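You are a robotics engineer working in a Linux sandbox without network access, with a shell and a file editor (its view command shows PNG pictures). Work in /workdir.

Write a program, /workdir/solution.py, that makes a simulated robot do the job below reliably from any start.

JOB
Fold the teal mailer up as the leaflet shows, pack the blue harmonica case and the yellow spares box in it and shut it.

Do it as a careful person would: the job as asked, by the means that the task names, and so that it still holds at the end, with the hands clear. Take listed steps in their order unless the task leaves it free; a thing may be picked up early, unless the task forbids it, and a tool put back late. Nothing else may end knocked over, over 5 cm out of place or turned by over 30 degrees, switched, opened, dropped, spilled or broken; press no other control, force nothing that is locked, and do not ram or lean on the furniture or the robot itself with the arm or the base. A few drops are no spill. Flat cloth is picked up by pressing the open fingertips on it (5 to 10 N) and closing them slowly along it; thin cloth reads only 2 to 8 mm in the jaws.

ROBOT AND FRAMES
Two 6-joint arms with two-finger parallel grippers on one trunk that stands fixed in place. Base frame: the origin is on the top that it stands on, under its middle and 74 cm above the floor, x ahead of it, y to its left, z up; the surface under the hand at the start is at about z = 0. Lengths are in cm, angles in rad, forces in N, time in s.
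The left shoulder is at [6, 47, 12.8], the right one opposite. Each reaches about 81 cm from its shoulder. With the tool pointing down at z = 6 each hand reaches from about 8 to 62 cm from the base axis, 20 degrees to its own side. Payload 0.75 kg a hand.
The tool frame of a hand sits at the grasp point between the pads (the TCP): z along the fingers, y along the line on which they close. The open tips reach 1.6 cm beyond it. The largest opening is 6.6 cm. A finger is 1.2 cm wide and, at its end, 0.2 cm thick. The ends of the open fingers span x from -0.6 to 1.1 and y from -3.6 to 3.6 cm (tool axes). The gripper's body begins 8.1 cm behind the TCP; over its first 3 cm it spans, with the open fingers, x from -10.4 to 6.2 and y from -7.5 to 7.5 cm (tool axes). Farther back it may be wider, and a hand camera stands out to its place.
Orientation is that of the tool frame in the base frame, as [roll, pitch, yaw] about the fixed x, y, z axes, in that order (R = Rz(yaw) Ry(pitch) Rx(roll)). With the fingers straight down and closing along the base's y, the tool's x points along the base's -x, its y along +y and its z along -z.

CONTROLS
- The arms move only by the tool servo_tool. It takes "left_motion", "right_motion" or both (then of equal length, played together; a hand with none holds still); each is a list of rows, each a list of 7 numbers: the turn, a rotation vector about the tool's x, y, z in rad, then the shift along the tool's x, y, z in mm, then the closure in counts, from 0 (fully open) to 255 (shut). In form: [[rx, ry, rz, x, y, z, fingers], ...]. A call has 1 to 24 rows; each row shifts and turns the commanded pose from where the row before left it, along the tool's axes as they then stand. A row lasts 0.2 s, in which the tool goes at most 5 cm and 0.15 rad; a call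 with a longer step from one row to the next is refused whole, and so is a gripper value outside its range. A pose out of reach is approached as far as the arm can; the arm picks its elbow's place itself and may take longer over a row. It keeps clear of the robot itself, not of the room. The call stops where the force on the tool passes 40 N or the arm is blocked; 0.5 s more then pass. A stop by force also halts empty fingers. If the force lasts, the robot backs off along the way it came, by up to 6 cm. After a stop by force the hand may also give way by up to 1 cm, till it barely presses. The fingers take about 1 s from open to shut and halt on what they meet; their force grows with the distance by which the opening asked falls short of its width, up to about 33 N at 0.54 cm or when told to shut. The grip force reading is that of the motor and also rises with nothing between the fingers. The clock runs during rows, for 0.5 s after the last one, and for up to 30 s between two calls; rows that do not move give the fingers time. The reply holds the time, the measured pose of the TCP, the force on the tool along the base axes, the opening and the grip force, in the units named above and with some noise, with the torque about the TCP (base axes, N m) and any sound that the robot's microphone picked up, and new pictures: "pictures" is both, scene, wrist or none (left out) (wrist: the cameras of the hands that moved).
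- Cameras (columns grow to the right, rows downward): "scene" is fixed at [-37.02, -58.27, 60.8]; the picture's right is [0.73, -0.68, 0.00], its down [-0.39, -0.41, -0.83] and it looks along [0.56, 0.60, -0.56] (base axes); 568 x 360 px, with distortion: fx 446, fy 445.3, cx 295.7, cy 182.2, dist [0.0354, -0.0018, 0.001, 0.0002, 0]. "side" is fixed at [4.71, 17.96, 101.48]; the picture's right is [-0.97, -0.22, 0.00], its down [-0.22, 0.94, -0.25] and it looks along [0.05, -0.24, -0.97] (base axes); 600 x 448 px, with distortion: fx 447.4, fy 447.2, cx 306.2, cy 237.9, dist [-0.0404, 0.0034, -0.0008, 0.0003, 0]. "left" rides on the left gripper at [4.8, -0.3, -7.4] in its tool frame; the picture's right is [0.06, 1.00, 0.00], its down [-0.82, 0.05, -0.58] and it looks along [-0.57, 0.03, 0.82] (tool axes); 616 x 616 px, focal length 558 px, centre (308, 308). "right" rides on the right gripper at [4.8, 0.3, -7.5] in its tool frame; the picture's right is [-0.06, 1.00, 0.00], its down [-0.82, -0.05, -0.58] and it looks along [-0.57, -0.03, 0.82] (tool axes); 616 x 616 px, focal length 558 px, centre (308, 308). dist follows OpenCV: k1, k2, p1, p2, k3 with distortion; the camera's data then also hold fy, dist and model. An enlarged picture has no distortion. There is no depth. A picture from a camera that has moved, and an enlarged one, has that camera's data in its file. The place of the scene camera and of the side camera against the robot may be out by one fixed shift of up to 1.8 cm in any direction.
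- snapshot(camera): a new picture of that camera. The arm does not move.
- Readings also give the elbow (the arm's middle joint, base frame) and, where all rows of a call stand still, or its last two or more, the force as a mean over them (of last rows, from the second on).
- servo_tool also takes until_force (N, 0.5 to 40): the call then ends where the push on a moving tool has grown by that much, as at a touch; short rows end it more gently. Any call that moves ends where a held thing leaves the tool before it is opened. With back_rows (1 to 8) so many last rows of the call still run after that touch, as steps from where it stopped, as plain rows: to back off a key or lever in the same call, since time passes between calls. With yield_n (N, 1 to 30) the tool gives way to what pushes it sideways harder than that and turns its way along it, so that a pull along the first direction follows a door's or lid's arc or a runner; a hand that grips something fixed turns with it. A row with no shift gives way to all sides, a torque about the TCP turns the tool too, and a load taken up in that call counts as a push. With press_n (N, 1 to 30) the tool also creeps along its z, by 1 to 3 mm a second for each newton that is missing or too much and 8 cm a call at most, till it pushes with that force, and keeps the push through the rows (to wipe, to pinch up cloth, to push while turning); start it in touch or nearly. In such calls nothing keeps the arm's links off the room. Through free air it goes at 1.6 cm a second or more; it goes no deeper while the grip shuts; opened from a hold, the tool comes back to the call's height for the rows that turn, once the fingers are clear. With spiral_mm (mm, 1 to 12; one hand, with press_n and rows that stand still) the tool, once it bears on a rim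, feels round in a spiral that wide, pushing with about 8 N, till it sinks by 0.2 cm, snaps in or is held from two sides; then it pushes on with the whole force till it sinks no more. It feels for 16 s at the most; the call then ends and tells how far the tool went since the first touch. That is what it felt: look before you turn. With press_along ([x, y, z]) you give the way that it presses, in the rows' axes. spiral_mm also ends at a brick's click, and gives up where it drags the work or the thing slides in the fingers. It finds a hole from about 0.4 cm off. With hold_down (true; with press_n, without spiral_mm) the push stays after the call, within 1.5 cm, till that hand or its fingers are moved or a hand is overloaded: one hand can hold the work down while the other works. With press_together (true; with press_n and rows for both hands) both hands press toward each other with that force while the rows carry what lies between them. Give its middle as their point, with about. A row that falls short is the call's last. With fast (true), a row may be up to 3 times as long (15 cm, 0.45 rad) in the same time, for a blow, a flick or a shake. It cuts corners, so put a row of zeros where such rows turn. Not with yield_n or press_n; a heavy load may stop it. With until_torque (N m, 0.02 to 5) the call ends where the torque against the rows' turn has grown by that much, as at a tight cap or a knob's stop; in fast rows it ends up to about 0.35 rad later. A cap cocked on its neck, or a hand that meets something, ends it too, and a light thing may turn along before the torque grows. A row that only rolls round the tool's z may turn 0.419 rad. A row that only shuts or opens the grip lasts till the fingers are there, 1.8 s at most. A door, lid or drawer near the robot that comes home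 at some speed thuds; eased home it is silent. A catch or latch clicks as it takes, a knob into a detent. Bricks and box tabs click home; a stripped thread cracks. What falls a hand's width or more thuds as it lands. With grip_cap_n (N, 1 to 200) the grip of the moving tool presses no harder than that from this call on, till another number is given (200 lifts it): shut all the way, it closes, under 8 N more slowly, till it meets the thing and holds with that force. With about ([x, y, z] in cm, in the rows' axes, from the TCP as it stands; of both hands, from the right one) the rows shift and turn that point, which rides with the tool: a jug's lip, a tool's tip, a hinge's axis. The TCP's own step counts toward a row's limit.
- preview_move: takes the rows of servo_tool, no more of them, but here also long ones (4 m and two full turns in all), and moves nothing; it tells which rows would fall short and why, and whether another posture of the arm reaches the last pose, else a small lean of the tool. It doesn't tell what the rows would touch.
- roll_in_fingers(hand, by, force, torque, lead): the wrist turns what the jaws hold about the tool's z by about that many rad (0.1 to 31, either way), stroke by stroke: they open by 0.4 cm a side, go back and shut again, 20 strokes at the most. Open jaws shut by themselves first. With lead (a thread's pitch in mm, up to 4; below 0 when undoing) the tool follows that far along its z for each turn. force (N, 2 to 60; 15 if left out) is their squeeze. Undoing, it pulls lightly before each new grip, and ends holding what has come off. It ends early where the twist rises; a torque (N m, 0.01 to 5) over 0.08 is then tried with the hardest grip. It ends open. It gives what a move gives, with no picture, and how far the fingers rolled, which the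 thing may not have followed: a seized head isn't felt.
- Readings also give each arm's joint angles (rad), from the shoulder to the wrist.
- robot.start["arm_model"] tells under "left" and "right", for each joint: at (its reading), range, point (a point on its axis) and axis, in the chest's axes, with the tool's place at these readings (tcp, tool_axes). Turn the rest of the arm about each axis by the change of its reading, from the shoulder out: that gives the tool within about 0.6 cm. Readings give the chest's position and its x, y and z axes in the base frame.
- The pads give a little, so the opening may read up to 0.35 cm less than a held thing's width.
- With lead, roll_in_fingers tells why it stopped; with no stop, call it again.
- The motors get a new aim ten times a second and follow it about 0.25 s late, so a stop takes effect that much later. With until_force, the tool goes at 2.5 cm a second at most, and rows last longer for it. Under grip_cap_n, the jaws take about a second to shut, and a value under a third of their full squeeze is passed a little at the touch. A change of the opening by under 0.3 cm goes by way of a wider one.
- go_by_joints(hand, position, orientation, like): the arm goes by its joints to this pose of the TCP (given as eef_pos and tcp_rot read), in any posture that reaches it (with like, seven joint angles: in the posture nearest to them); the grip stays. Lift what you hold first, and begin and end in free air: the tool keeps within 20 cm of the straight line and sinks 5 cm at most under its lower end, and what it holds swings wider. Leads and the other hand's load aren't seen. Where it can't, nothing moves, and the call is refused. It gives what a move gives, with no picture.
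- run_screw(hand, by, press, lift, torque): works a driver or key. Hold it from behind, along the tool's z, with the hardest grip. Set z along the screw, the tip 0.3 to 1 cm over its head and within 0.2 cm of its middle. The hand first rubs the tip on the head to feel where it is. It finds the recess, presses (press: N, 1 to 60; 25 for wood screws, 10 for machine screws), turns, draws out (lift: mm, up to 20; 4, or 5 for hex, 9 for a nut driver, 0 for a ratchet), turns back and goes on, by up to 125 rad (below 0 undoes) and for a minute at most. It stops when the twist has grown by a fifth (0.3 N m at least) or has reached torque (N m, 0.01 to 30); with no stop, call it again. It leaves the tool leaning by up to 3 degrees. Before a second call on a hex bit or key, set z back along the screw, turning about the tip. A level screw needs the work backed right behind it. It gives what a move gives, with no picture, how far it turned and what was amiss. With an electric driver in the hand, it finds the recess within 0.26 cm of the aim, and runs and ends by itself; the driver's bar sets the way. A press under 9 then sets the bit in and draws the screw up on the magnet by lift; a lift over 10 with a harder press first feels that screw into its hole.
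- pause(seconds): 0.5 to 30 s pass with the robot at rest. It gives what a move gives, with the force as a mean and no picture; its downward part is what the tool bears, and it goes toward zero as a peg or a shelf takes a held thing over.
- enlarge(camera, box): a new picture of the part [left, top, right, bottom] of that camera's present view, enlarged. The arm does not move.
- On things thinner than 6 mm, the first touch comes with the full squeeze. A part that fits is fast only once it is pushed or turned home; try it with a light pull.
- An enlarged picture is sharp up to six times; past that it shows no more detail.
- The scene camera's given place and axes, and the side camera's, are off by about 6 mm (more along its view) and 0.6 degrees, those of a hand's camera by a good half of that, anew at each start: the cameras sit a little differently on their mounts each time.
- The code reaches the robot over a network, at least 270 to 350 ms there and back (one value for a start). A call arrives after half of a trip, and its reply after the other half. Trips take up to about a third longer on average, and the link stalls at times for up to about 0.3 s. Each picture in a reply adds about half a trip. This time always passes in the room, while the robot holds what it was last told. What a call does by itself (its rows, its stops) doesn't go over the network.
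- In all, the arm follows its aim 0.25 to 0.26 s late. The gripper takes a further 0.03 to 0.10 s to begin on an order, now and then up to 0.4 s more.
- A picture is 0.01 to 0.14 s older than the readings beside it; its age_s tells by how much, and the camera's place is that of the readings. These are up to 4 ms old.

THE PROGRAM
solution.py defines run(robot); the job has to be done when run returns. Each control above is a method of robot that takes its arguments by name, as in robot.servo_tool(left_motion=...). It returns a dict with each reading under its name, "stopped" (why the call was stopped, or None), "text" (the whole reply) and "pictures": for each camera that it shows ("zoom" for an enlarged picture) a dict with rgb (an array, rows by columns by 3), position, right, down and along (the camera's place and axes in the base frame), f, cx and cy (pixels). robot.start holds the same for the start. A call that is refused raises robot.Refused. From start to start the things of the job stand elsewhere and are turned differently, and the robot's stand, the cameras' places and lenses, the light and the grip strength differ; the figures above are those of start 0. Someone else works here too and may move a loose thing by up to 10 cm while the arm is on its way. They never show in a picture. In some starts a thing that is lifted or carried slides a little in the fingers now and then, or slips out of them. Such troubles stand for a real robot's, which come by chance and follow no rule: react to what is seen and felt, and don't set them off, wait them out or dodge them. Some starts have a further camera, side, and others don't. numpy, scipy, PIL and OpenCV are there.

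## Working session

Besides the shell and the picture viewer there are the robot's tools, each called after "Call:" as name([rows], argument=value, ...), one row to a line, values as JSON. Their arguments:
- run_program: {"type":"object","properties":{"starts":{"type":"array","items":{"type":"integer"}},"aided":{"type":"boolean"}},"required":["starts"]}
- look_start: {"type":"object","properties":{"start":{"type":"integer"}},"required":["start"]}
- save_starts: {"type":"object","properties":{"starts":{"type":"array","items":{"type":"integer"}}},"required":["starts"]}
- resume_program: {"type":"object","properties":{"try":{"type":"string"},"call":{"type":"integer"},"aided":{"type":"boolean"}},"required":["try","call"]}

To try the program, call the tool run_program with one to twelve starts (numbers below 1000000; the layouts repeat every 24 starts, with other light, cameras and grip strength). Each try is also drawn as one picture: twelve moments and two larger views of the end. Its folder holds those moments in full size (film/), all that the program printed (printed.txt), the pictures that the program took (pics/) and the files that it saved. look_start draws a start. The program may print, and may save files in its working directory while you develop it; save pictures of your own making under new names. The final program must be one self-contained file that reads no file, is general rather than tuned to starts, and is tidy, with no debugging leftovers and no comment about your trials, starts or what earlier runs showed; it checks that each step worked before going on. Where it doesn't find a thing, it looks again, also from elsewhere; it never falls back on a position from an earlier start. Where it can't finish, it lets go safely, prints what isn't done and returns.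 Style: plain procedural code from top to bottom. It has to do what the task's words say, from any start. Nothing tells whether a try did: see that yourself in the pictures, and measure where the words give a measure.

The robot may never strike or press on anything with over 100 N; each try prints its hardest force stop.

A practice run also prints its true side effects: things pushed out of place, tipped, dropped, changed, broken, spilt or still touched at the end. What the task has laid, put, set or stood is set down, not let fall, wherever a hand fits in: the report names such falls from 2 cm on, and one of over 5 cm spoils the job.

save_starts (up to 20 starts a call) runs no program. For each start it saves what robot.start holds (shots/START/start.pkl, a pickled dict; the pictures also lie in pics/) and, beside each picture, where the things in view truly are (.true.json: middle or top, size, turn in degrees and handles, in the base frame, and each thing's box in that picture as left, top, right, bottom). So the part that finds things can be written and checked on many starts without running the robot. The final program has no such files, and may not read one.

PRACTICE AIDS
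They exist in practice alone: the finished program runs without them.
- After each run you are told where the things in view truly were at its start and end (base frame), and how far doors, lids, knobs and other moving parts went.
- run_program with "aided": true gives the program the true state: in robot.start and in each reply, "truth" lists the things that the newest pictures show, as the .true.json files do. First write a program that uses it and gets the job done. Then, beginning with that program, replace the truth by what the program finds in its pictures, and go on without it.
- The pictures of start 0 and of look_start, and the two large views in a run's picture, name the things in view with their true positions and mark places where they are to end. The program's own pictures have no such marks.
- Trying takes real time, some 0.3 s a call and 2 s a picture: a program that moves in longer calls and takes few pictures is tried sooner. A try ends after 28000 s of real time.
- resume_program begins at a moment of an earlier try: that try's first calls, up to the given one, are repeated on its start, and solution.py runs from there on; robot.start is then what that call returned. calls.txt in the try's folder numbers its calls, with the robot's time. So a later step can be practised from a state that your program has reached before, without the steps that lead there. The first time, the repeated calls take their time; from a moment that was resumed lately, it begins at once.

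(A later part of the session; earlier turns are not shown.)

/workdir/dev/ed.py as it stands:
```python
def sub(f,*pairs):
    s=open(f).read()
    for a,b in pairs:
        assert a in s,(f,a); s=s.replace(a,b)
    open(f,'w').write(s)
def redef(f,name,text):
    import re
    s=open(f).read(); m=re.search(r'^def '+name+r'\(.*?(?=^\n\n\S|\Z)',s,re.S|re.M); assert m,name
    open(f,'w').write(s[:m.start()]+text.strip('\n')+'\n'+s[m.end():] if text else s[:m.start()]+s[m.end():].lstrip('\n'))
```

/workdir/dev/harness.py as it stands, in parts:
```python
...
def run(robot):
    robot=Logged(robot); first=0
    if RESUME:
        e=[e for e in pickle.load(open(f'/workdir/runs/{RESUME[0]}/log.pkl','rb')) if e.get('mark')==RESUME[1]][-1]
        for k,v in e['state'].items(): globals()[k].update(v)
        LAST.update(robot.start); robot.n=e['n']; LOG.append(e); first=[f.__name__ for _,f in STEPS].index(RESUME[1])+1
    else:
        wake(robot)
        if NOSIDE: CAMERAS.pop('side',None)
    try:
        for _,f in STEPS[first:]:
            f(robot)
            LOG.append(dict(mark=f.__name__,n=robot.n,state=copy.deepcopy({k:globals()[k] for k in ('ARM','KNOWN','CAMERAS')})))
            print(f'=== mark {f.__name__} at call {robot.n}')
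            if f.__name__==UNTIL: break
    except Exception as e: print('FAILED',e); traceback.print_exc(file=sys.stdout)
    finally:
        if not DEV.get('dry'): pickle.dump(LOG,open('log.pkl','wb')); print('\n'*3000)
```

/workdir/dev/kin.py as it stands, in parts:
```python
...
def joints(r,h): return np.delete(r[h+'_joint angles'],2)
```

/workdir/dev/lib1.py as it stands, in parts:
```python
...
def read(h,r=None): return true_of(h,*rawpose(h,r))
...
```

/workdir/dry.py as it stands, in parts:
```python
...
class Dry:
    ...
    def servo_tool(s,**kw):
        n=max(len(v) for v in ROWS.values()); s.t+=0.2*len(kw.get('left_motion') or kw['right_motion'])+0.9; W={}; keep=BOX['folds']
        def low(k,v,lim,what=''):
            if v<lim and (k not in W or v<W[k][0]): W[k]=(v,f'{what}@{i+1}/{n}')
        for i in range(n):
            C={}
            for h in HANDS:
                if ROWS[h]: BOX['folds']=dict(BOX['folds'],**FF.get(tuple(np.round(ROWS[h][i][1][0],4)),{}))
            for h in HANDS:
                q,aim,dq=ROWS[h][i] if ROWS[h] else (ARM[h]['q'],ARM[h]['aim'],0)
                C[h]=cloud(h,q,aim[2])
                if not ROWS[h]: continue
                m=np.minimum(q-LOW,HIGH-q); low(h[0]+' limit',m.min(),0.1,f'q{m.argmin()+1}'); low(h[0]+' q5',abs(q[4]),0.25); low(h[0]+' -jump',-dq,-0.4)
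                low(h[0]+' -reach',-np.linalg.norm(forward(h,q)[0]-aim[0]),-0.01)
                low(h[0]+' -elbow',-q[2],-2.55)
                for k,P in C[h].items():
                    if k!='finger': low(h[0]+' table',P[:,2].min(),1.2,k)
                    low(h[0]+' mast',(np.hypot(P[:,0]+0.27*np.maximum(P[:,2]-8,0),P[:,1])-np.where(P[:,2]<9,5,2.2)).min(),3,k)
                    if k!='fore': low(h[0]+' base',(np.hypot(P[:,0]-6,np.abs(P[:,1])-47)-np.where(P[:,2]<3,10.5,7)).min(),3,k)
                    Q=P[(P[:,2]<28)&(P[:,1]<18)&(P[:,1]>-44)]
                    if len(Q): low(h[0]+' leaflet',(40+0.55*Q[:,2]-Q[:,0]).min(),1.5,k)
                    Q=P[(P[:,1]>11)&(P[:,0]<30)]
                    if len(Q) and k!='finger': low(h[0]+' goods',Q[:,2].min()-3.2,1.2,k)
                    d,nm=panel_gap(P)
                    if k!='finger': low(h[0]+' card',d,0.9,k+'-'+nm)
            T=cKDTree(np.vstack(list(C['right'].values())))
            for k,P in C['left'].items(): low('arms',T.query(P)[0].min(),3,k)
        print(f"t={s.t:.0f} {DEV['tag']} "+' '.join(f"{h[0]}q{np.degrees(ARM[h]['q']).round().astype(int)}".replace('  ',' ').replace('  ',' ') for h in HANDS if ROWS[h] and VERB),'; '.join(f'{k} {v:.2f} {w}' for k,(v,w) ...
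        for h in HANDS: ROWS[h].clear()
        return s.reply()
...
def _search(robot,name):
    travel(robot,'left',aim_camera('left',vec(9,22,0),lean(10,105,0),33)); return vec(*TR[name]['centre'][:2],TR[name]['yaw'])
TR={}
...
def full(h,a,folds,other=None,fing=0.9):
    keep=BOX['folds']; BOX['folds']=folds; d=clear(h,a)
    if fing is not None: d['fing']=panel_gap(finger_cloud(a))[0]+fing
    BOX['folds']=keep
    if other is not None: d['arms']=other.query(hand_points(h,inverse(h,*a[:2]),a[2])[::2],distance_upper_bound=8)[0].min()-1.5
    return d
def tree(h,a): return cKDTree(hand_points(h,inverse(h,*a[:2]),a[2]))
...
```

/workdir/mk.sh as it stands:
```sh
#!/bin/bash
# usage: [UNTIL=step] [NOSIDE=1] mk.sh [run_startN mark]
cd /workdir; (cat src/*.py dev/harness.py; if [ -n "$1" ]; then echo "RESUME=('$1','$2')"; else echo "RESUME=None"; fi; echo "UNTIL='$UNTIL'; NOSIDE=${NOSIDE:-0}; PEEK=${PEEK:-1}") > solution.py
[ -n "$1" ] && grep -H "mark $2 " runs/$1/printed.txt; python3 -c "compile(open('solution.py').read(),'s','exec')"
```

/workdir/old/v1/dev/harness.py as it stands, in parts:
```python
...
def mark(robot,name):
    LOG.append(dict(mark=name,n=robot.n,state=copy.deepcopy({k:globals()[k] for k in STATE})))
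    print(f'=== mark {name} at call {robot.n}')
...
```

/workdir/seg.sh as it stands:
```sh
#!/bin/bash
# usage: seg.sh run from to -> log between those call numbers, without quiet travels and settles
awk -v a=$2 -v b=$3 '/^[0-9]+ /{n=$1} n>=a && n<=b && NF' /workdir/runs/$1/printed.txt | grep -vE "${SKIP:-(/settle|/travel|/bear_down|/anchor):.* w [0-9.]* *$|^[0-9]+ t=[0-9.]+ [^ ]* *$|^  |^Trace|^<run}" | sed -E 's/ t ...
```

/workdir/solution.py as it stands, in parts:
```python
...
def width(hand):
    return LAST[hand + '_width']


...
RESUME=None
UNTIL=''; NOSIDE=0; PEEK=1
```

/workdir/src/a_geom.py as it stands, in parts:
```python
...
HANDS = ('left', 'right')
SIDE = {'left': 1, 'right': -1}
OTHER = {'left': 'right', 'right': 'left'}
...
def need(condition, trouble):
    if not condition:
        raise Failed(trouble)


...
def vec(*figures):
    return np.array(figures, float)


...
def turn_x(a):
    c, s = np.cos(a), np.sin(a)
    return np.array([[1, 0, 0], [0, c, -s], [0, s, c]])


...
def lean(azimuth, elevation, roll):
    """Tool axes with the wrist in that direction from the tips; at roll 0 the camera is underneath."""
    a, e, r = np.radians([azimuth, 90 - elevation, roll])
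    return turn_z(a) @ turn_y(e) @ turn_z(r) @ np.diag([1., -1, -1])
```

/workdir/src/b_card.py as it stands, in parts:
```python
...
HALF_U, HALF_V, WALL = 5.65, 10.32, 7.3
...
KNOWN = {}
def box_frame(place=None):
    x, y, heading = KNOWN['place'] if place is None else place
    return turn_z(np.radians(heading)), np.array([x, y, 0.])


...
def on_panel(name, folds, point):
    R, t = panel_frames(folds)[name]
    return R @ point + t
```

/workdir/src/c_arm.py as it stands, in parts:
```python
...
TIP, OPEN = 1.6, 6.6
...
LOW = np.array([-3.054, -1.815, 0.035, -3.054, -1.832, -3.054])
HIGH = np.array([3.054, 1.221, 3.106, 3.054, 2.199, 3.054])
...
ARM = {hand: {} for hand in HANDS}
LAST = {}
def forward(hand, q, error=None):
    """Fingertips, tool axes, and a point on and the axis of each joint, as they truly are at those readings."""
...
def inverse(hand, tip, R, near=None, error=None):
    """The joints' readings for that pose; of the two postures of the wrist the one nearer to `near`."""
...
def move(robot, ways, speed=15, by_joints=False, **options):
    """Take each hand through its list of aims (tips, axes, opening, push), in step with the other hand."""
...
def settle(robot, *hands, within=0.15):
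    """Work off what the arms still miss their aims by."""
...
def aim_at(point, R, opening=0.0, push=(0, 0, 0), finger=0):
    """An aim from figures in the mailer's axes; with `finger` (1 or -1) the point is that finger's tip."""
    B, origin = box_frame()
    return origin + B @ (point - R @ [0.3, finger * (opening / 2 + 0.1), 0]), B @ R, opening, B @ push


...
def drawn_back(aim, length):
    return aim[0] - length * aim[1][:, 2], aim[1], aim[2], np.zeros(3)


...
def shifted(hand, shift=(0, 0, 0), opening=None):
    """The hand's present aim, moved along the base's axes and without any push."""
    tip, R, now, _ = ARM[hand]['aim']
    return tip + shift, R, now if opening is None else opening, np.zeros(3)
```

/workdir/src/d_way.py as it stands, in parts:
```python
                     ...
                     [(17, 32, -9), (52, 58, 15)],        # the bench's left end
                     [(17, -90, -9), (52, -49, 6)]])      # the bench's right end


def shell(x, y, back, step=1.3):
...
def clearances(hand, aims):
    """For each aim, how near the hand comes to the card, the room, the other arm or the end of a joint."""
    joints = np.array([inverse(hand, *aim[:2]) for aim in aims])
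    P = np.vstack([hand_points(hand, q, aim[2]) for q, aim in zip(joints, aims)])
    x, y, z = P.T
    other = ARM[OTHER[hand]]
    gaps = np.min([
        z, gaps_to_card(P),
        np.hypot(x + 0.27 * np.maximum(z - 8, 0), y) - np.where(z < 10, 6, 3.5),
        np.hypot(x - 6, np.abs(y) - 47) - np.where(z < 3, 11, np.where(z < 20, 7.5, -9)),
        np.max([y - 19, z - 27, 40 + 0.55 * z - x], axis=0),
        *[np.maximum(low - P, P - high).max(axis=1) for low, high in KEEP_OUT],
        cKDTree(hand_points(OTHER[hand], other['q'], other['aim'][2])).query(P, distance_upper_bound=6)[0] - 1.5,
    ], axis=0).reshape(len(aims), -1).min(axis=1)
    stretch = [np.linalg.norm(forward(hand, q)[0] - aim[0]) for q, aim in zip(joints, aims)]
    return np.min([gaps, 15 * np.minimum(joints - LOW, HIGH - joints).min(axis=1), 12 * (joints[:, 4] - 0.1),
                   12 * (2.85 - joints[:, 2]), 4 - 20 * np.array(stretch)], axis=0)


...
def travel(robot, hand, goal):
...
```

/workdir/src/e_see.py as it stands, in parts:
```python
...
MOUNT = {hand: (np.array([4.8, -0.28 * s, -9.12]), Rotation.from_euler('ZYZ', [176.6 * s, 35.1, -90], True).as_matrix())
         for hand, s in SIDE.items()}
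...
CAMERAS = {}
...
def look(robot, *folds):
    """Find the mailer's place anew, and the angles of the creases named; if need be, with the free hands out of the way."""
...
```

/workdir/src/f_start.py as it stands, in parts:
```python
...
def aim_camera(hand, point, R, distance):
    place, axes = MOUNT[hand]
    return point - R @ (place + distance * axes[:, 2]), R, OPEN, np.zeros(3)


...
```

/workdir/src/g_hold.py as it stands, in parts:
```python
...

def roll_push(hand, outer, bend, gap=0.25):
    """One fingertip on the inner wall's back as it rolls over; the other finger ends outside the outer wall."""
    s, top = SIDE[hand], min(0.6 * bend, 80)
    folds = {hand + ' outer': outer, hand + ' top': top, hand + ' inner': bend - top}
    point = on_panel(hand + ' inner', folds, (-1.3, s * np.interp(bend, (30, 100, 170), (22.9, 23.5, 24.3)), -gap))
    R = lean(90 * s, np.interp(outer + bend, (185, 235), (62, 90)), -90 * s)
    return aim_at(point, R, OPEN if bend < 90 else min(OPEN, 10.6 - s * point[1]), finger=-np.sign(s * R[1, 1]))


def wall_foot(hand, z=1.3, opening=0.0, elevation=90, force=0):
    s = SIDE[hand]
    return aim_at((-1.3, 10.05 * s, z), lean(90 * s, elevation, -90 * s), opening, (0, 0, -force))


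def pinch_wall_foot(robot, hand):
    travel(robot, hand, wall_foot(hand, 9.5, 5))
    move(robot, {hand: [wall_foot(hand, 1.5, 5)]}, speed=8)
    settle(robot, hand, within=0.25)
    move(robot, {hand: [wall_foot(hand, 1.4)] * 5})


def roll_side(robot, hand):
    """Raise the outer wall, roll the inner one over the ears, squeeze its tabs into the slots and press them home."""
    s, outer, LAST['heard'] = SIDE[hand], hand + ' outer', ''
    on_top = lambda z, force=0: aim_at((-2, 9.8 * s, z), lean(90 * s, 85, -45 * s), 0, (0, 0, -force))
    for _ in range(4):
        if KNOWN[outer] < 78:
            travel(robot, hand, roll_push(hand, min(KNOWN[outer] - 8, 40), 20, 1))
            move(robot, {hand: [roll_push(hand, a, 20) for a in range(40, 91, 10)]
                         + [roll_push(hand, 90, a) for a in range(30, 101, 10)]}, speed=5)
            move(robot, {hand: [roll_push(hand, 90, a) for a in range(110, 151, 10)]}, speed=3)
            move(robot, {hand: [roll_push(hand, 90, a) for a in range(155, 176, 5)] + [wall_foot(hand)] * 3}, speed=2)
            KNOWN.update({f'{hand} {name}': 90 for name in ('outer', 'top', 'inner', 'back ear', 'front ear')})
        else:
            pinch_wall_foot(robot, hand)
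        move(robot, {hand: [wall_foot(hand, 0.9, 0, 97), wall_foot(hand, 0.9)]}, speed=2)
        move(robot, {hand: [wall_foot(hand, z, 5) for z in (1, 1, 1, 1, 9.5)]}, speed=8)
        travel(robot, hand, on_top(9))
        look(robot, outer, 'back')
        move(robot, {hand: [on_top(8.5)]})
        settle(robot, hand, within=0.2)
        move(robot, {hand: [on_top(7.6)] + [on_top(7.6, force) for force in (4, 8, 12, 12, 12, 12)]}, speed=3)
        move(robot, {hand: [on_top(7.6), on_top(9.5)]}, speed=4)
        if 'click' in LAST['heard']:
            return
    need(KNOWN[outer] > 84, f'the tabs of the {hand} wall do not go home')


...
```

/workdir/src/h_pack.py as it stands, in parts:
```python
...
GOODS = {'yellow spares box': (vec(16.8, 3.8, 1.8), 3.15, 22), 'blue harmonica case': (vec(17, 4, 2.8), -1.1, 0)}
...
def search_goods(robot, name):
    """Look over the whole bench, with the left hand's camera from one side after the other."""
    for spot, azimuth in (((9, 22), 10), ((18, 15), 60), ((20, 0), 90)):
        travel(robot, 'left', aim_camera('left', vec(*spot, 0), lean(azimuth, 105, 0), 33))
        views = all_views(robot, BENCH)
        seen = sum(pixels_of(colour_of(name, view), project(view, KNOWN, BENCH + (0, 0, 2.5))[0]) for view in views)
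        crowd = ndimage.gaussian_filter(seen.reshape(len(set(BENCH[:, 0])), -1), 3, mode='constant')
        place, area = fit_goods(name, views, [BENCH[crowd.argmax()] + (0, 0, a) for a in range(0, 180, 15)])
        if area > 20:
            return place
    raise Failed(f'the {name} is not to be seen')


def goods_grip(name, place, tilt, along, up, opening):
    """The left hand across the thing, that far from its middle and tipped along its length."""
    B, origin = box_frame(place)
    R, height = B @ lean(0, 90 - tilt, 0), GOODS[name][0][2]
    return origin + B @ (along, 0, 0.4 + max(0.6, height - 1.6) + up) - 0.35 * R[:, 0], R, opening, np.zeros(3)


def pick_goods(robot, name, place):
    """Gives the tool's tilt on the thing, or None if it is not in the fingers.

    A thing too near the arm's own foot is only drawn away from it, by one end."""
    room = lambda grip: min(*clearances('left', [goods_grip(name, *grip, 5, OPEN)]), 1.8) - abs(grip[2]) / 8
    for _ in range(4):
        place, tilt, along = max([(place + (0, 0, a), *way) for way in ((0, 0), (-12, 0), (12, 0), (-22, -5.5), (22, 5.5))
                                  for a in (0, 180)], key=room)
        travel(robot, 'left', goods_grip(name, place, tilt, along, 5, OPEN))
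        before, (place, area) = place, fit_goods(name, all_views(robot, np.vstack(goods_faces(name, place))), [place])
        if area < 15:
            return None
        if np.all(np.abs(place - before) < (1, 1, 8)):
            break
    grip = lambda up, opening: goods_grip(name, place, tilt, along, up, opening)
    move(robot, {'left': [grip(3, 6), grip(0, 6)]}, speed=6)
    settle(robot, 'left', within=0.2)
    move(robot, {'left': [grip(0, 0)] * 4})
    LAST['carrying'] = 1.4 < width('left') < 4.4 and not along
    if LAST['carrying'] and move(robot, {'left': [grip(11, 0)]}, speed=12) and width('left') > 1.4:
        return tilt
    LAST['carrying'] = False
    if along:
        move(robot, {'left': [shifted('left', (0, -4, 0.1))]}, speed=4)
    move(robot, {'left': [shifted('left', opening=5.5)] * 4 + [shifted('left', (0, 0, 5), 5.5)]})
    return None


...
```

```bash
cd /workdir && cat > /tmp/s.py <<'E'
exec(open('dev/ed.py').read())
sub('src/d_way.py',
("""[(17, -90, -9), (52, -49, 6)]])      # the bench's right end
""","""[(17, -90, -9), (52, -49, 6)]])      # the bench's right end
SHELVES = 51.5                                            # the y at which an elbow meets the shelves on the left
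"""),
("""    stretch = [np.linalg.norm(forward(hand, q)[0] - aim[0]) for q, aim in zip(joints, aims)]
    return np.min([gaps, 15 * np.minimum(joints - LOW, HIGH - joints).min(axis=1), 12 * (joints[:, 4] - 0.1),
                   12 * (2.85 - joints[:, 2]), 4 - 20 * np.array(stretch)], axis=0)
""","""    tips, _, points, _ = map(np.array, zip(*[forward(hand, q) for q in joints]))
    short = np.linalg.norm(tips - [aim[0] for aim in aims], axis=1)
    return np.min([gaps, SHELVES - points[:, 2, 1], 15 * np.minimum(joints - LOW, HIGH - joints).min(axis=1),
                   12 * (joints[:, 4] - 0.1), 12 * (2.85 - joints[:, 2]), 4 - 20 * short], axis=0)
"""))
redef('src/g_hold.py','roll_push','''
def roll_push(hand, outer, bend, reach=None, gap=0.25):
    """One fingertip on the inner wall's back, that far from its crease; in the end the other is outside the outer wall."""
    s, top = SIDE[hand], min(0.6 * bend, 80)
    folds = {hand + ' outer': outer, hand + ' top': top, hand + ' inner': bend - top}
    point = on_panel(hand + ' inner', folds, (-1.3, s * (18.3 + (reach or np.interp(bend, (100, 170), (5.2, 6)))), -gap))
    R = lean(90 * s, 62 if reach else np.interp(outer + bend, (150, 185, 235), (40, 62, 90)), -90 * s)
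    return aim_at(point, R, OPEN if reach or outer < 90 else min(OPEN, 10.6 - s * point[1]), finger=-np.sign(s * R[1, 1]))
''')
redef('src/g_hold.py','roll_side','''
def roll_over(robot, hand, rolled_before):
    """Raise the outer wall and roll the inner one over the ears; a push close to the narrow top bends its crease too."""
    outer = KNOWN[hand + ' outer']
    if rolled_before:
        way = [roll_push(hand, a, 100, gap=(90 - a) / 25) for a in range(int(outer) - 5, 90, 5)]
        travel(robot, hand, drawn_back(way[0], 7))
    else:
        travel(robot, hand, roll_push(hand, min(outer - 8, 40), 20, 4.6, 1))
        way = [roll_push(hand, a, 4 + 0.4 * a, 7 - 0.06 * a) for a in range(40, 91, 10)]
        way += [roll_push(hand, 90, a, 1.6) for a in range(55, 131, 15)] + [roll_push(hand, 90, 115, 3.4)]
    return (move(robot, {hand: way}, speed=5)
            and move(robot, {hand: [roll_push(hand, 90, a) for a in range(110, 151, 10)]}, speed=3)
            and move(robot, {hand: [roll_push(hand, 90, a) for a in range(155, 176, 5)] + [wall_foot(hand)] * 3}, speed=2))


def roll_side(robot, hand):
    """Roll the side over, squeeze and rock it so that its tabs find their slots, and press them home from above."""
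    s, outer, LAST['heard'] = SIDE[hand], hand + ' outer', ''
    on_top = lambda z, force=0: aim_at((-2, 9.8 * s, z), lean(90 * s, 85, -45 * s), 0, (0, 0, -force))
    for attempt in range(4):
        if KNOWN[outer] > 78:
            pinch_wall_foot(robot, hand)
        if KNOWN[outer] > 78 or roll_over(robot, hand, attempt > 0):
            move(robot, {hand: [wall_foot(hand, 1.1, 0, a, 6) for a in (97, 88, 97, 90)]}, speed=2)
        opened = shifted(hand, opening=5)
        move(robot, {hand: [opened] * 4 + [drawn_back(opened, 8.5)]}, speed=8)
        KNOWN.update({f'{hand} {name}': 90 for name in ('outer', 'top', 'inner', 'back ear', 'front ear')})
        travel(robot, hand, on_top(9))
        look(robot, outer, 'back')
        if KNOWN[outer] <= 78:
            KNOWN.update({hand + ' top': 45, hand + ' inner': 62})
            continue
        KNOWN[outer] = 90
        move(robot, {hand: [on_top(8.5)]})
        settle(robot, hand, within=0.2)
        move(robot, {hand: [on_top(7.6)] + [on_top(7.6, force) for force in (4, 8, 12, 12, 12, 12)]}, speed=3)
        move(robot, {hand: [on_top(7.6), on_top(9.5)]}, speed=4)
        if 'click' in LAST['heard']:
            return
    need(KNOWN[outer] > 78, f'the tabs of the {hand} wall do not go home')
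''')
redef('src/h_pack.py','goods_grip','''
def goods_grip(name, place, tilt, along, up, opening):
    """The left hand across the thing, that far from its middle and tipped along its length.

    Near the arm's own foot the hand leans away as it rises, which keeps the elbow off the shelves."""
    B, origin = box_frame(place)
    R = turn_x(up * np.interp(place[1], (20, 26), (0, 0.055))) @ B @ lean(0, 90 - tilt, 0)
    return origin + B @ (along, 0, 0.4 + max(0.6, GOODS[name][0][2] - 1.6) + up) - 0.35 * R[:, 0], R, opening, np.zeros(3)
''')
E
python3 - < /tmp/s.py; ./mk.sh; cat > /tmp/s.py <<'E'
from dry import *
import itertools
KNOWN.update(place=vec(24.5,-3,0),back=88,front=90,lid=3,**{f'{h} {n}':90 for h in HANDS for n in ('outer','top','inner','back ear','front ear')})
a=(vec(27,-37,19),lean(-90,80,0),OPEN,np.zeros(3)); ARM['right'].update(aim=a,q=inverse('right',*a[:2]))
for s in range(24):
    T={t['name']:t for t in Dry(s).start['truth']}; line=f'{s:2d}'
    for name in GOODS:
        p=vec(*T[name]['centre'][:2],T[name]['yaw'])
        c=lambda g:clearances('left',[goods_grip(name,*g,5,OPEN)])[0]
        el=lambda g:max(forward('left',inverse('left',*goods_grip(name,*g,u,OPEN)[:2]))[2][2,1] for u in (0,2.5,5))
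        W=[(p+(0,0,a),*w) for w in ((0,0),(-12,0),(12,0),(-22,-5.5),(22,5.5)) for a in (0,180)]
        g=max(W,key=lambda g:min(c(g),SHELVES-el(g),1.8)-abs(g[2])/8)
        line+=f' | {name[:4]} {p.round(0)} -> {g[0][2]:.0f} {g[1:]} c {c(g):.1f} el {el(g):.1f}'
    print(line)
out=[]
for az,e,r,d in itertools.product(range(-180,180,30),(55,65,75,90,105),range(-90,91,45),(33,)):
    a=aim_camera('left',vec(9,22,0),lean(az,e,r),d); c=clearances('left',[a])[0]
    view=(a[1]@MOUNT['left'][1])[:,2]
    if c>2.9: out.append((round(view[2],2),az,e,r,round(c,1),a[0].round(0),inverse('left',*a[:2]).round(1)))
for o in sorted(out,key=lambda o:o[0])[:14]: print(*o)
E
python3 - < /tmp/s.py
```

```text
 0 | yell [15. 17.  2.] -> 2 (0, 0) c 2.8 el 41.5 | blue [15. 24.  2.] -> 2 (0, 0) c 2.2 el 44.9
 1 | yell [ 8. 17.  1.] -> 1 (0, 0) c 2.8 el 42.8 | blue [ 8. 24.  1.] -> 1 (0, 0) c 2.7 el 46.5
 2 | yell [18. 16. -1.] -> -1 (0, 0) c 2.8 el 40.7 | blue [18. 24. -1.] -> -1 (0, 0) c 2.4 el 43.9
 3 | yell [ 7. 17.  3.] -> 3 (0, 0) c 2.8 el 42.7 | blue [ 7. 24.  3.] -> 3 (0, 0) c 2.7 el 46.4
 4 | yell [  5.  25. -75.] -> -75 (0, 0) c 2.5 el 47.1 | blue [ 12.  27. -75.] -> 105 (0, 0) c 3.0 el 47.9
 5 | yell [14. 17.  0.] -> 0 (0, 0) c 2.8 el 42.3 | blue [14. 25.  0.] -> 0 (0, 0) c 2.2 el 45.6
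 6 | yell [ 8. 19. -1.] -> -1 (0, 0) c 2.8 el 44.5 | blue [ 8. 26. -1.] -> -1 (0, 0) c 2.5 el 48.3
 7 | yell [ 7. 17. -7.] -> -7 (0, 0) c 2.8 el 42.4 | blue [ 8. 24. -7.] -> -7 (0, 0) c 2.8 el 46.1
 8 | yell [  7.  25. -78.] -> 102 (0, 0) c 2.5 el 46.7 | blue [ 14.  27. -78.] -> 102 (0, 0) c 2.7 el 47.3
 9 | yell [   6.   29. -109.] -> 71 (-12, 0) c 2.2 el 45.2 | blue [  13.   26. -109.] -> -109 (0, 0) c 3.0 el 47.6
10 | yell [   2.   26. -103.] -> 77 (0, 0) c 2.5 el 46.4 | blue [   9.   24. -103.] -> -103 (0, 0) c 3.2 el 46.4
11 | yell [15. 25. 91.] -> 91 (0, 0) c 2.7 el 45.1 | blue [ 8. 25. 91.] -> 91 (0, 0) c 3.3 el 47.0
12 | yell [13. 17.  1.] -> 1 (0, 0) c 2.8 el 42.0 | blue [13. 24.  1.] -> 1 (0, 0) c 2.2 el 45.4
13 | yell [   5.   25. -104.] -> -104 (0, 0) c 1.9 el 46.6 | blue [  12.   23. -104.] -> -104 (0, 0) c 3.2 el 45.5
14 | yell [15. 17.  1.] -> 1 (0, 0) c 2.8 el 42.1 | blue [15. 25.  1.] -> 1 (0, 0) c 2.2 el 45.4
15 | yell [   8.   29. -180.] -> 0 (12, 0) c 1.8 el 49.5 | blue [   8.   22. -180.] -> -180 (0, 0) c 3.1 el 45.8
16 | yell [13. 17. -1.] -> -1 (0, 0) c 2.8 el 42.3 | blue [13. 24. -1.] -> -1 (0, 0) c 2.1 el 45.6
17 | yell [11. 17.  2.] -> 2 (0, 0) c 2.8 el 42.4 | blue [11. 24.  2.] -> 2 (0, 0) c 2.7 el 46.0
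18 | yell [ 18.  23. 172.] -> 172 (0, 0) c 2.4 el 43.4 | blue [ 17.  15. 172.] -> 172 (0, 0) c 2.8 el 40.3
19 | yell [ 9. 26.  5.] -> 5 (0, 0) c 1.9 el 47.7 | blue [ 8. 34.  5.] -> 5 (-22, -5.5) c 2.3 el 48.5
20 | yell [   5.   25. -180.] -> -180 (0, 0) c 2.0 el 46.4 | blue [   5.   18. -180.] -> -180 (0, 0) c 3.4 el 43.6
21 | yell [  9.  30. 177.] -> 357 (12, 0) c 1.8 el 49.0 | blue [  9.  22. 177.] -> 177 (0, 0) c 3.0 el 45.7
22 | yell [  0.  24. -61.] -> -61 (0, 0) c 2.4 el 45.5 | blue [  6.  28. -61.] -> 119 (0, 0) c 2.8 el 49.7
23 | yell [  2.  24. -83.] -> -83 (0, 0) c 2.4 el 45.8 | blue [ 10.  25. -83.] -> 97 (0, 0) c 3.2 el 46.5
-0.94 -120 105 0 3.0 [ 5. 14. 21.] [ 1.5 -0.2  1.9  0.2  1.3  2.5]
-0.9 -30 105 -45 3.9 [ 9. 11. 20.] [ 1.6 -0.1  1.7 -0.2  1.4 -2.8]
-0.9 0 105 -45 4.0 [15. 13. 20.] [ 1.5 -0.   1.7 -0.3  1.5 -2.4]
-0.9 30 105 -45 4.0 [19. 17. 20.] [ 1.3 -0.1  1.7 -0.3  1.6 -2.1]
-0.9 60 105 -45 4.0 [20. 22. 20.] [ 1.2 -0.1  1.8 -0.2  1.7 -1.7]
-0.89 -180 105 45 4.0 [ 5. 11. 20.] [ 1.5 -0.   1.6  0.3  1.5  2.2]
-0.89 -150 105 45 4.0 [10. 11. 20.] [ 1.3 -0.   1.7  0.3  1.4  2.6]
-0.89 120 105 45 4.0 [-2. 21. 20.] [ 1.7 -0.1  1.8  0.2  1.7  1.5]
-0.89 150 105 45 4.0 [-0. 15. 20.] [ 1.6 -0.   1.7  0.2  1.6  1.9]
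-0.82 -180 90 0 3.0 [-5. 21. 18.] [ 2.  -0.2  2.   0.   1.4  2. ]
-0.82 -150 90 0 4.0 [-3. 14. 18.] [ 1.8 -0.1  1.8  0.   1.4  2.4]
-0.82 -120 90 -45 4.0 [-4. 18. 18.] [ 1.9 -0.1  1.8  0.   1.4  2.2]
-0.82 -120 90 90 4.0 [22. 16. 18.] [ 1.1 -0.   1.7 -0.   1.5 -2.6]
-0.82 -90 90 -90 3.0 [-5. 21. 18.] [ 2.  -0.2  2.   0.   1.4  2. ]
```

```bash
cd /workdir && cat > /tmp/s.py <<'E'
exec(open('dev/ed.py').read())
sub('src/h_pack.py',
("(0, 0.055)","(0, 0.042)"),
("(((9, 22), 10), ((18, 15), 60), ((20, 0), 90))","(((9, 22), 60), ((18, 15), 30), ((20, 0), 90))"),
("lean(azimuth, 105, 0), 33)","lean(azimuth, 105, -45), 33)"),
("""    if LAST['carrying'] and move(robot, {'left': [grip(11, 0)]}, speed=12) and width('left') > 1.4:
""","""    lifting = [grip(5, 0), (vec(14, 17, 13), *grip(0, 0)[1:])]
    if LAST['carrying'] and move(robot, {'left': lifting}, speed=12) and width('left') > 1.4:
"""))
sub('dry.py',("lean(10,105,0),33","lean(60,105,-45),33"),
("                low(h[0]+' -elbow',-q[2],-2.55)\n","                low(h[0]+' -elbow',-q[2],-2.55); low(h[0]+' shelves',51.7-forward(h,q)[2][2,1],2.5)\n"))
# resume that finds its own run
sub('dev/harness.py',
("""        e=[e for e in pickle.load(open(f'/workdir/runs/{RESUME[0]}/log.pkl','rb')) if e.get('mark')==RESUME[1]][-1]
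""","""        marks=pickle.load(open('/workdir/dev/marks.pkl','rb'))
        e=min(marks,key=lambda e:np.abs(np.subtract(e['joints'],[robot.start[h+'_joint angles'] for h in HANDS])).sum()+abs(e['clock']-robot.start['clock'])/500); print('resumed',e['run'],e['mark'])
"""),("index(RESUME[1])+1","index(e['mark'])+1"))
E
python3 - < /tmp/s.py
cat > mark.py <<'E'
"""mark.py mark run... : registers those moments for resuming, prints their call numbers"""
import pickle,sys,os
f='/workdir/dev/marks.pkl'; M=pickle.load(open(f,'rb')) if os.path.exists(f) else []
for run in sys.argv[2:]:
    L=pickle.load(open(f'/workdir/runs/{run}/log.pkl','rb'))
    k=[i for i,e in enumerate(L) if e.get('mark')==sys.argv[1]][-1]; r=[e['r'] for e in L[:k] if 'r' in e][-1]
    M=[m for m in M if (m['run'],m['mark'])!=(run,sys.argv[1])][-19:]+[dict(L[k],run=run,clock=r['clock'],joints=[r[h+'_joint angles'] for h in ('left','right')])]
    print(run,L[k]['n'])
pickle.dump(M,open(f,'wb'))
E
cat > mk.sh <<'E'
#!/bin/bash
# usage: [UNTIL=step] [NOSIDE=1] [PEEK=0] mk.sh [mark run...]
cd /workdir; (cat src/*.py dev/harness.py; if [ -n "$1" ]; then echo "RESUME=1"; else echo "RESUME=None"; fi; echo "UNTIL='$UNTIL'; NOSIDE=${NOSIDE:-0}; PEEK=${PEEK:-1}"; [ -n "$EXTRA" ] && cat $EXTRA) > solution.py
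[ -n "$2" ] && python3 mark.py "$@"; python3 -c "compile(open('solution.py').read(),'s','exec')"
E
./mk.sh; python3 dry.py 21 2>&1 | cut -c1-170 | tail -60
```

```text
views 15
=== mark find_mailer at call 20
=== mark square_up at call 32
t=97 pin/travel:468  r -elbow -2.61 @4/4
t=98 raise_back_wall/pin:813  r -elbow -2.62 @2/3
t=120 raise_back_wall/travel:466  r -elbow -2.62 @1/3
t=125 raise_back_wall:902  l mast 2.89 cam@13/13
t=130 raise_back_wall:905  r base 2.48 rail@11/20; l leaflet 1.44 rail@20/20
=== mark raise_back_wall at call 58
t=166 pry/travel:468  r base 2.10 rail@14/22
t=169 raise_front_wall/pry:841  arms 2.71 rail@4/4
t=171 raise_front_wall/pry:842  arms 2.78 rail@1/5
t=174 raise_front_wall/pry:846  arms 2.36 block@6/8
t=175 raise_front_wall/pry:847  arms 2.38 block@1/2
t=176 pin/travel:466  arms 2.38 block@1/3
t=184 raise_front_wall/travel:468  r mast 2.48 block@12/12
t=185 raise_front_wall:949  r mast 2.81 block@1/1
=== mark raise_front_wall at call 77
t=205 build_left_wall:1097  r -elbow -2.56 @4/5
t=207 build_left_wall:1099  r -elbow -2.56 @6/6
t=213 build_left_wall/slide:819  r -elbow -2.56 @1/6
t=223 build_left_wall/fold_ears:990  l card 0.24 block-left wing@18/26; l -jump -0.45 @20/26
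t=227 build_left_wall/fold_ears:992  l card 0.49 block-left wing@7/9; l -jump -0.45 @6/9
=== mark build_left_wall at call 152
t=405 fold_ears/travel:468  r -elbow -2.64 @7/8
t=411 build_right_wall/fold_ears:990  r -elbow -2.62 @1/25
t=431 lift_side/pick_up_flap:854  r -elbow -2.57 @8/8
t=435 lift_side/pick_up_flap:857  r -elbow -2.56 @1/14
t=447 build_right_wall/slide:819  l card 0.04 cam-lid@2/3
t=453 roll_over/travel:468  r base 1.65 body@26/28; r -elbow -2.66 @28/28
t=460 roll_side/roll_over:1062  r -elbow -2.63 @1/24
=== mark build_right_wall at call 219
t=552 pick_goods/travel:468  l shelves 2.02 @26/28
t=556 pack_one/pick_goods:1198  l -elbow -2.61 @5/5
t=557 pack_one/pick_goods:1200  l -elbow -2.61 @1/4
t=568 pack_one/stow_goods:1228  l card 0.06 rail-lid@9/9
t=570 pack_one/stow_goods:1231  l card 0.00 rail-lid@1/3
t=571 pack_one/stow_goods:1233  l card 0.01 rail-lid@1/4
t=574 pack_one/stow_goods:1234  l card 0.39 rail-lid@1/10; l limit 0.09 q5@10/10; l -reach -0.24 @10/10
t=578 pack_one/travel:468  l -jump -0.42 @1/12
t=598 pack_one/stow_goods:1228  l card 0.49 rail-lid@8/8
t=600 pack_one/stow_goods:1231  l card 0.01 rail-lid@3/3
t=602 pack_one/stow_goods:1233  l card 0.01 rail-lid@1/4
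t=604 pack_one/stow_goods:1234  l card 0.36 rail-lid@1/8
=== mark pack_goods at call 243
t=634 crease_lid_flaps/crease:1300  l card 0.30 rail-left wing@20/28
t=638 crease_lid_flaps/crease:1301  l card 0.32 rail-left wing@1/8
=== mark crease_lid_flaps at call 277
t=724 lead_wings_in:1344  r -elbow -2.57 @5/5
=== mark lead_wings_in at call 286
t=744 shut_lid:1371  l card 0.03 rail-tuck@10/12
t=749 shut_lid:1371  l card 0.00 rail-tuck@11/20
t=752 shut_lid:1371  l card 0.00 rail-tuck@1/10
t=754 shut_lid:1372  l card 0.01 rail-tuck@1/6
=== mark shut_lid at call 298
```

```bash
cd /workdir && cat > /tmp/s.py <<'E'
exec(open('dev/ed.py').read())
sub('src/h_pack.py',("1.8) - abs(grip[2]) / 8","1.6) - abs(grip[1] - 2) / 40"))
sub('mark.py',("""    k=[i for i,e in enumerate(L) if e.get('mark')==sys.argv[1]][-1]; r""","""    if '@' in run0:
        k=[i for i,e in enumerate(L) if 'r' in e and e['n']==int(run0.split('@')[1])][0]; e=L[k]; k+=1
        L.insert(k,dict(mark=sys.argv[1],n=e['n'],state=dict(ARM=e['arm'],KNOWN=e['known'],CAMERAS=[m for m in L if 'mark' in m][0]['state']['CAMERAS'])))
    else: k=[i for i,e in enumerate(L) if e.get('mark')==sys.argv[1]][-1]
    r"""),("for run in sys.argv[2:]:\n","for run0 in sys.argv[2:]:\n    run=run0.split('@')[0]\n"))
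E
python3 - < /tmp/s.py; ./mk.sh; cat > /tmp/s.py <<'E'
from dry import *
for h,pl in (('left',(23,-17,0)),('right',(26,-3,-10))):
    KNOWN.update(place=vec(*pl),back=86,front=90,lid=3,**{f'{g} {n}':85 for g in HANDS for n in ('back ear','front ear')})
    KNOWN.update({f'{g} {n}':90*(g=='left' and h=='right') for g in HANDS for n in ('outer','top','inner')})
    o=tree(OTHER[h],aim_at((-HALF_U,-5.5,4.6),lean(-90,70,180),0) if h=='left' else wall_foot('left'))
    B,c=box_frame()
    def row(a,f,tag):
        d=full(h,a,f,o); tips=[B.T@(a[0]+a[1]@[0.3,g*a[2]/2,0]-c) for g in (1,-1)]
        print(h,tag,' '.join(f'({t[1]:.1f},{t[2]:.1f})' for t in tips),*[f'{k} {v:.1f}' for k,v in d.items() if v<1.6])
    for a in (45,55,65,75,85): row(roll_push(h,a,100,gap=(90-a)/25),{h+' outer':max(a,52),h+' top':35,h+' inner':72},a)
    row(drawn_back(roll_push(h,45,100,gap=45/25),7),{h+' outer':52,h+' top':35,h+' inner':72},'back')
    for a in range(40,91,10): row(roll_push(h,a,4+.4*a,7-.06*a),{h+' outer':a,h+' top':.6*(4+.4*a),h+' inner':.4*(4+.4*a)},a)
    for a in (70,100,130): row(roll_push(h,90,a,1.6),{h+' outer':90,h+' top':.6*a,h+' inner':.4*a},a)
E
python3 - < /tmp/s.py
```

```text
left 45 (12.1,10.3) (16.4,5.3) lim -0.2
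left 55 (10.2,10.1) (14.7,5.3)
left 65 (8.3,9.6) (13.3,5.3)
left 75 (6.7,8.7) (12.1,5.0)
left 85 (5.3,7.5) (11.1,4.4)
left back (17.5,14.8) (21.7,9.8) lim 0.4
left 40 (18.9,9.2) (24.8,6.1) fing 1.2
left 50 (16.7,10.1) (22.6,7.0) fing 1.2
left 60 (14.6,10.5) (20.4,7.4) fing 1.2
left 70 (12.6,10.4) (18.4,7.3)
left 80 (10.8,10.0) (16.6,6.9)
left 90 (9.3,9.4) (15.1,6.3)
left 70 (8.5,8.7) (14.4,5.6)
left 100 (8.2,7.7) (14.0,4.6)
left 130 (8.4,6.7) (14.2,3.6)
right 45 (-16.4,5.3) (-12.1,10.3)
right 55 (-14.7,5.3) (-10.2,10.1) lim 1.4
right 65 (-13.3,5.3) (-8.3,9.6)
right 75 (-12.1,5.0) (-6.7,8.7)
right 85 (-11.1,4.4) (-5.3,7.5)
right back (-21.7,9.8) (-17.5,14.8) base 1.3 lim -0.7 elbow 1.4
right 40 (-24.8,6.1) (-18.9,9.2) fing 1.2
right 50 (-22.6,7.0) (-16.7,10.1) fing 1.2
right 60 (-20.4,7.4) (-14.6,10.5) fing 1.2
right 70 (-18.4,7.3) (-12.6,10.4)
right 80 (-16.6,6.9) (-10.8,10.0)
right 90 (-15.1,6.3) (-9.3,9.4)
right 70 (-14.4,5.6) (-8.5,8.7)
right 100 (-14.0,4.6) (-8.2,7.7)
right 130 (-14.2,3.6) (-8.4,6.7)
```

```bash
cd /workdir && cat > /tmp/s.py <<'E'
exec(open('dev/ed.py').read())
sub('src/g_hold.py',
("np.interp(outer + bend, (150, 185, 235), (40, 62, 90))","np.interp(bend, (95, 145), (62, 90))"),
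("OPEN if reach or outer < 90 else","OPEN if reach else"),
("""def wall_foot(""",'''def cradle(hand, outer, aside=0):
    """The outer finger under a side that has sprung open again, the other over its bent inner wall."""
    s = SIDE[hand]
    point = on_panel(hand + ' outer', {hand + ' outer': outer}, (-1.3, s * np.interp(outer, (60, 90), (16.2, 14.5)), -0.3))
    R = lean(90 * s, np.interp(outer, (60, 90), (53, 64)), -90 * s)
    return aim_at(point + (0, s * aside, aside / 4), R, OPEN, finger=np.sign(s * R[1, 1]))


def wall_foot('''),
("""        way = [roll_push(hand, a, 100, gap=(90 - a) / 25) for a in range(int(outer) - 5, 90, 5)]
        travel(robot, hand, drawn_back(way[0], 7))
""","""        travel(robot, hand, cradle(hand, min(outer, 55) - 5, 4))
        way = [cradle(hand, a) for a in np.linspace(min(outer, 55) - 5, 90, 6)]
"""))
E
python3 - < /tmp/s.py; ./mk.sh; cat > /tmp/s.py <<'E'
from dry import *
for h,pl in (('left',(23,-17,0)),('right',(26,-3,-10))):
    KNOWN.update(place=vec(*pl),back=86,front=90,lid=3,**{f'{g} {n}':85 for g in HANDS for n in ('back ear','front ear')})
    KNOWN.update({f'{g} {n}':90*(g=='left' and h=='right') for g in HANDS for n in ('outer','top','inner')})
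    o=tree(OTHER[h],aim_at((-HALF_U,-5.5,4.6),lean(-90,70,180),0) if h=='left' else wall_foot('left'))
    B,c=box_frame()
    def row(a,f,tag):
        d=full(h,a,f,o); tips=[B.T@(a[0]+a[1]@[0.3,g*a[2]/2,0]-c) for g in (1,-1)]
        print(h,tag,' '.join(f'({t[1]:.1f},{t[2]:.1f})' for t in tips),*[f'{k} {v:.1f}' for k,v in d.items() if v<1.6],inverse(h,*a[:2]).round(2))
    row(cradle(h,45,4),{h+' outer':52,h+' top':35,h+' inner':72},'back')
    for a in (45,60,75,90): row(cradle(h,a),{h+' outer':max(a,52),h+' top':35,h+' inner':72},a)
E
python3 - < /tmp/s.py; UNTIL=build_right_wall ./mk.sh build_left_wall 047_start30
```

```text
left back (13.3,9.1) (18.6,5.2) [ 1.16  0.24  1.9   0.57  0.47 -2.43]
left 45 (9.3,8.1) (14.6,4.2) [ 1.19  0.36  1.75  0.51  0.47 -2.33]
left 60 (8.2,9.1) (13.4,5.2) [ 1.2   0.38  1.69  0.46  0.51 -2.27]
left 75 (6.2,8.4) (11.8,5.0) [ 1.23  0.46  1.51  0.29  0.66 -2.09]
left 90 (4.6,7.3) (10.5,4.4) [ 1.25  0.56  1.34  0.19  0.81 -1.99]
right back (-18.6,5.2) (-13.3,9.1) [ 0.87 -0.28  2.54  0.8   0.44 -2.76]
right 45 (-14.6,4.2) (-9.3,8.1) [ 0.95 -0.14  2.44  0.83  0.36 -2.74]
right 60 (-13.4,5.2) (-8.2,9.1) [ 0.97 -0.13  2.39  0.74  0.38 -2.62]
right 75 (-11.8,5.0) (-6.2,8.4) [ 1.02 -0.05  2.26  0.45  0.45 -2.31]
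right 90 (-10.5,4.4) (-4.6,7.3) [ 1.06  0.04  2.15  0.29  0.54 -2.12]
047_start30 230
```

Call:
resume_program(try="047_start30", call=230, aided=true)

```text
start 30: the program ran to its end; ended at 699 s after 96 calls; force stops 0; side effects: harp mailer left side is still touched; harp mailer left inner is still touched; picture: runs/048_start30/film.png
truly, at the start (base frame, cm): teal mailer middle [12.6, -20.5, 0.2], turned -127.0 degrees; blue harmonica case middle [8.1, 26.2, 1.8], turned -1.0 degrees; teal mailer inside top [12.9, -20.8, 0.3], turned -127.0 degrees; yellow spares box middle [7.9, 19.0, 1.3], turned -1.0 degrees; teal mailer left inner wall middle [25.8, -3.1, 0.2], turned to 0.0 degrees (shut 90.0, open 0.0); teal mailer left wall top middle [23.4, -6.2, 0.2], turned to 0.0 degrees (shut 90.0, open 0.0); teal mailer left outer wall middle [21.0, -9.4, 0.2], turned to -0.0 degrees (shut 90.0, open 0.0); teal mailer left back ear middle [27.4, -16.1, 0.2], turned to 0.0 degrees (shut 90.0, open 0.0); teal mailer left front ear middle [12.8, -5.0, 0.2], turned to -0.0 degrees (shut 90.0, open 0.0); teal mailer left lid wing middle [34.4, -22.1, 0.2], turned to 0.0 degrees (shut 90.0, open 0.0); teal mailer back wall middle [20.0, -26.1, 0.2], turned to -0.0 degrees (shut 90.0, open 0.0); mailer leaflet middle [55.6, -11.4, 13.3], turned -94.0 degrees; teal mailer lid middle [27.2, -31.7, 0.2], turned to -0.0 degrees (shut 90.0, open 0.0); red patch lead middle [41.2, 24.2, 0.3]; teal mailer tuck flap middle [34.2, -37.0, 0.2], turned to -0.0 degrees (shut 90.0, open 0.0); teal mailer front wall middle [5.2, -14.9, 0.2], turned to 0.0 degrees (shut 90.0, open 0.0)
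truly, at the end (base frame, cm): teal mailer middle [25.6, -3.2, 0.2], turned -100.0 degrees; blue harmonica case middle [8.1, 26.2, 1.8], turned -1.0 degrees; teal mailer inside top [26.0, -3.2, 0.3], turned -100.0 degrees; yellow spares box middle [7.9, 19.0, 1.3], turned -1.0 degrees; teal mailer left outer wall middle [27.4, 7.0, 3.8], turned to 90.0 degrees (shut 90.0, open 0.0); teal mailer left inner wall middle [27.3, 6.4, 3.9], turned to 91.0 degrees (shut 90.0, open 0.0); teal mailer left front ear middle [24.2, 7.2, 3.7], turned to 89.6 degrees (shut 90.0, open 0.0); teal mailer right inner wall middle [23.6, -14.5, 7.7], turned to 75.3 degrees (shut 90.0, open 0.0); teal mailer left back ear middle [30.7, 6.1, 3.8], turned to 89.6 degrees (shut 90.0, open 0.0); teal mailer left wall top middle [27.4, 6.6, 7.5], turned to 89.4 degrees (shut 90.0, open 0.0); teal mailer right front ear middle [20.7, -12.6, 3.7], turned to 86.2 degrees (shut 90.0, open 0.0); teal mailer right wall top middle [23.0, -17.9, 6.2], turned to 34.1 degrees (shut 90.0, open 0.0); teal mailer right outer wall middle [23.4, -15.6, 3.0], turned to 51.4 degrees (shut 90.0, open 0.0); teal mailer right back ear middle [27.1, -13.9, 3.8], turned to 83.8 degrees (shut 90.0, open 0.0); teal mailer right lid wing middle [29.9, -16.0, 12.9], turned to 0.2 degrees (shut 90.0, open 0.0); teal mailer front wall middle [20.0, -2.2, 3.8], turned to 89.4 degrees (shut 90.0, open 0.0)
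truly, parts that move: teal mailer left inner wall turns from 90 (shut) to 0 (open) degrees: 0 at the start, 0 to 109.4 on the way, 91 at the end; teal mailer left wall top turns from 90 (shut) to 0 (open) degrees: 0 at the start, 0 to 96.7 on the way, 89.4 at the end; teal mailer left outer wall turns from 90 (shut) to 0 (open) degrees: -0 at the start, -0.1 to 90.3 on the way, 90 at the end; teal mailer left back ear turns from 90 (shut) to 0 (open) degrees: 0 at the start, -44 to 141.9 on the way, 89.6 at the end; teal mailer left front ear turns from 90 (shut) to 0 (open) degrees: -0 at the start, -31.9 to 140.3 on the way, 89.6 at the end; teal mailer left lid wing turns from 90 (shut) to 0 (open) degrees: 0 at the start, 0 to 3.2 on the way, 1.2 at the end; teal mailer back wall turns from 90 (shut) to 0 (open) degrees: -0 at the start, -0 to 150.3 on the way, 86.4 at the end; teal mailer lid turns from 90 (shut) to 0 (open) degrees: -0 at the start, -0.2 to 0.5 on the way, 0.4 at the end
```

```bash
cd /workdir; R=$(ls runs | tail -1); ./seg.sh $R 260 400 | grep -E ">>|SEE|FAIL|stop|mark"
```

```text
265 pry:846 | r -2.8 -20.7 6.6 e 2 -3 5 F -1 -8 1 w 2.58 >> RT:6 RI:51 place:25.7 -2.5 6.0 
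266 pry:847 | r -2.8 -20.2 7.2 e 2 -1 4 F -2 -5 -7 w 6.61 >> RT:-0 RI:25 
268 pick_up_flap:857 | r -2.9 -20.2 5.0 e 1 0 0 F 3 -2 7 w 3.50 >> RO:5 RT:4 RI:35 
270 lift_side:1009 | r -2.9 -13.5 12.3 e 1 -2 -1 F -6 -12 -5 w 0.19 >> RFE:88 RO:68 RT:-0 RI:17 place:25.6 -2.9 6.0 tilt:1.0 0.5 
271 lift_side:1012 | r -3.1 -19.2 14.1 e -1 1 1 F -1 3 -11 w 2.47 >> RO:33 RI:24 
SEE30 lift_side:1014 [26.1 -2.9 6.0] d 0.1 -0.1 0.2 err 0.5 -0.0 0.0 fit 214 320 TILT(0, 0.3) RO=32/33 RT=25/1
276 slide:819 | l 1.3 9.8 1.1 e -1 -2 -2 F -12 14 6 w 0.84 >> place:25.4 -3.1 -9.0 tilt:0.0 0.2 
SEE32 slide:821 [25.8 -3.2 -9.5] d -0.2 -0.2 0.5 err 0.4 -0.1 0.5 fit 244 314
282 travel:468 | r -1.2 -24.5 4.7 e 1 -0 3 F 3 -1 8 w 6.61 >> RFE:84 
283 roll_over:1070 | r -1.3 -11.0 5.4 e -0 -15 5 F 1 3 12 w 6.61 >> RBE:89 RFE:89 RO:78 RT:11 RI:107 
284 roll_over:1070 | r -1.3 -9.4 5.0 e -0 1 1 F -4 -10 5 w 6.61 >> RBE:93 
285 roll_over:1071 | r -1.4 -8.6 2.5 e -1 1 -2 F -6 -13 -0 w 4.03 >> RBE:90 RO:90 RI:140 
286 roll_over:1072 | r -1.4 -9.9 1.6 e -1 1 3 F 3 11 8 w 0.80 >> RT:58 RI:122 
288 roll_side:1085 | r -1.5 -10.1 9.2 e -2 -0 -4 F 0 -1 -9 w 4.98 >> RBE:84 RO:51 RT:32 RI:76 
SEE42 roll_side:1088 [25.9 -3.2 -10.0] d 0.1 -0.0 -0.4 err 0.4 -0.1 0.0 fit 168 225 B=86/nan RBE=90/83 RO=50/49
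295 roll_over:1070 | r -1.5 -7.8 5.6 e -2 -3 -2 F -5 -14 -1 w 6.61 >> RBE:89 RO:84 
296 roll_over:1071 | r -1.5 -8.6 2.5 e -2 0 -2 F -5 -13 -1 w 4.07 >> RO:88 RT:41 RI:110 
297 roll_over:1072 | r -1.4 -9.8 1.5 e -1 2 2 F 5 14 4 w 0.84 >> RT:58 RI:122 
299 roll_side:1085 | r -1.5 -10.0 9.2 e -2 0 -4 F -1 -1 -10 w 5.02 >> RBE:84 RO:51 RT:33 RI:76 
SEE50 roll_side:1088 [26.0 -3.2 -10.1] d 0.1 -0.0 -0.1 err 0.4 -0.1 -0.1 fit 171 231 B=86/nan RBE=90/84 RO=52/51
306 roll_over:1070 | r -1.5 -7.8 5.7 e -2 -2 -1 F -6 -13 -1 w 6.61 >> RBE:89 RO:85 
307 roll_over:1071 | r -1.4 -8.7 2.6 e -1 -1 -1 F -5 -14 -1 w 4.07 >> RT:43 RI:109 
308 roll_over:1072 | r -1.4 -9.9 1.5 e -1 2 2 F 5 15 2 w 0.80 >> RO:90 RT:58 RI:122 
310 roll_side:1085 | r -1.5 -10.1 9.2 e -2 -0 -4 F -1 -0 -9 w 4.94 >> RBE:84 RO:51 RT:34 RI:76 
SEE58 roll_side:1088 [26.0 -3.3 -10.0] d 0.0 -0.0 0.1 err 0.4 -0.1 0.0 fit 174 234 B=86/nan RBE=90/84 RO=52/51
317 roll_over:1070 | r -1.4 -7.8 5.5 e -1 -2 -3 F -6 -14 -1 w 6.57 >> RBE:89 RO:85 
318 roll_over:1071 | r -1.4 -8.7 2.5 e -1 -0 -2 F -5 -13 -1 w 4.03 >> RO:88 RT:43 RI:108 
319 roll_over:1072 | r -1.4 -9.9 1.5 e -1 2 2 F 6 14 4 w 0.80 >> RT:58 RI:122 
321 roll_side:1085 | r -1.4 -10.0 9.1 e -1 0 -4 F -2 -1 -9 w 4.98 >> RBE:84 RO:51 RT:34 RI:76 
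SEE66 roll_side:1088 [26.0 -3.3 -10.0] d 0.0 -0.0 -0.1 err 0.4 -0.1 -0.0 fit 172 236 B=86/nan RBE=90/84 RO=52/51
FAILED the tabs of the right wall do not go home
```

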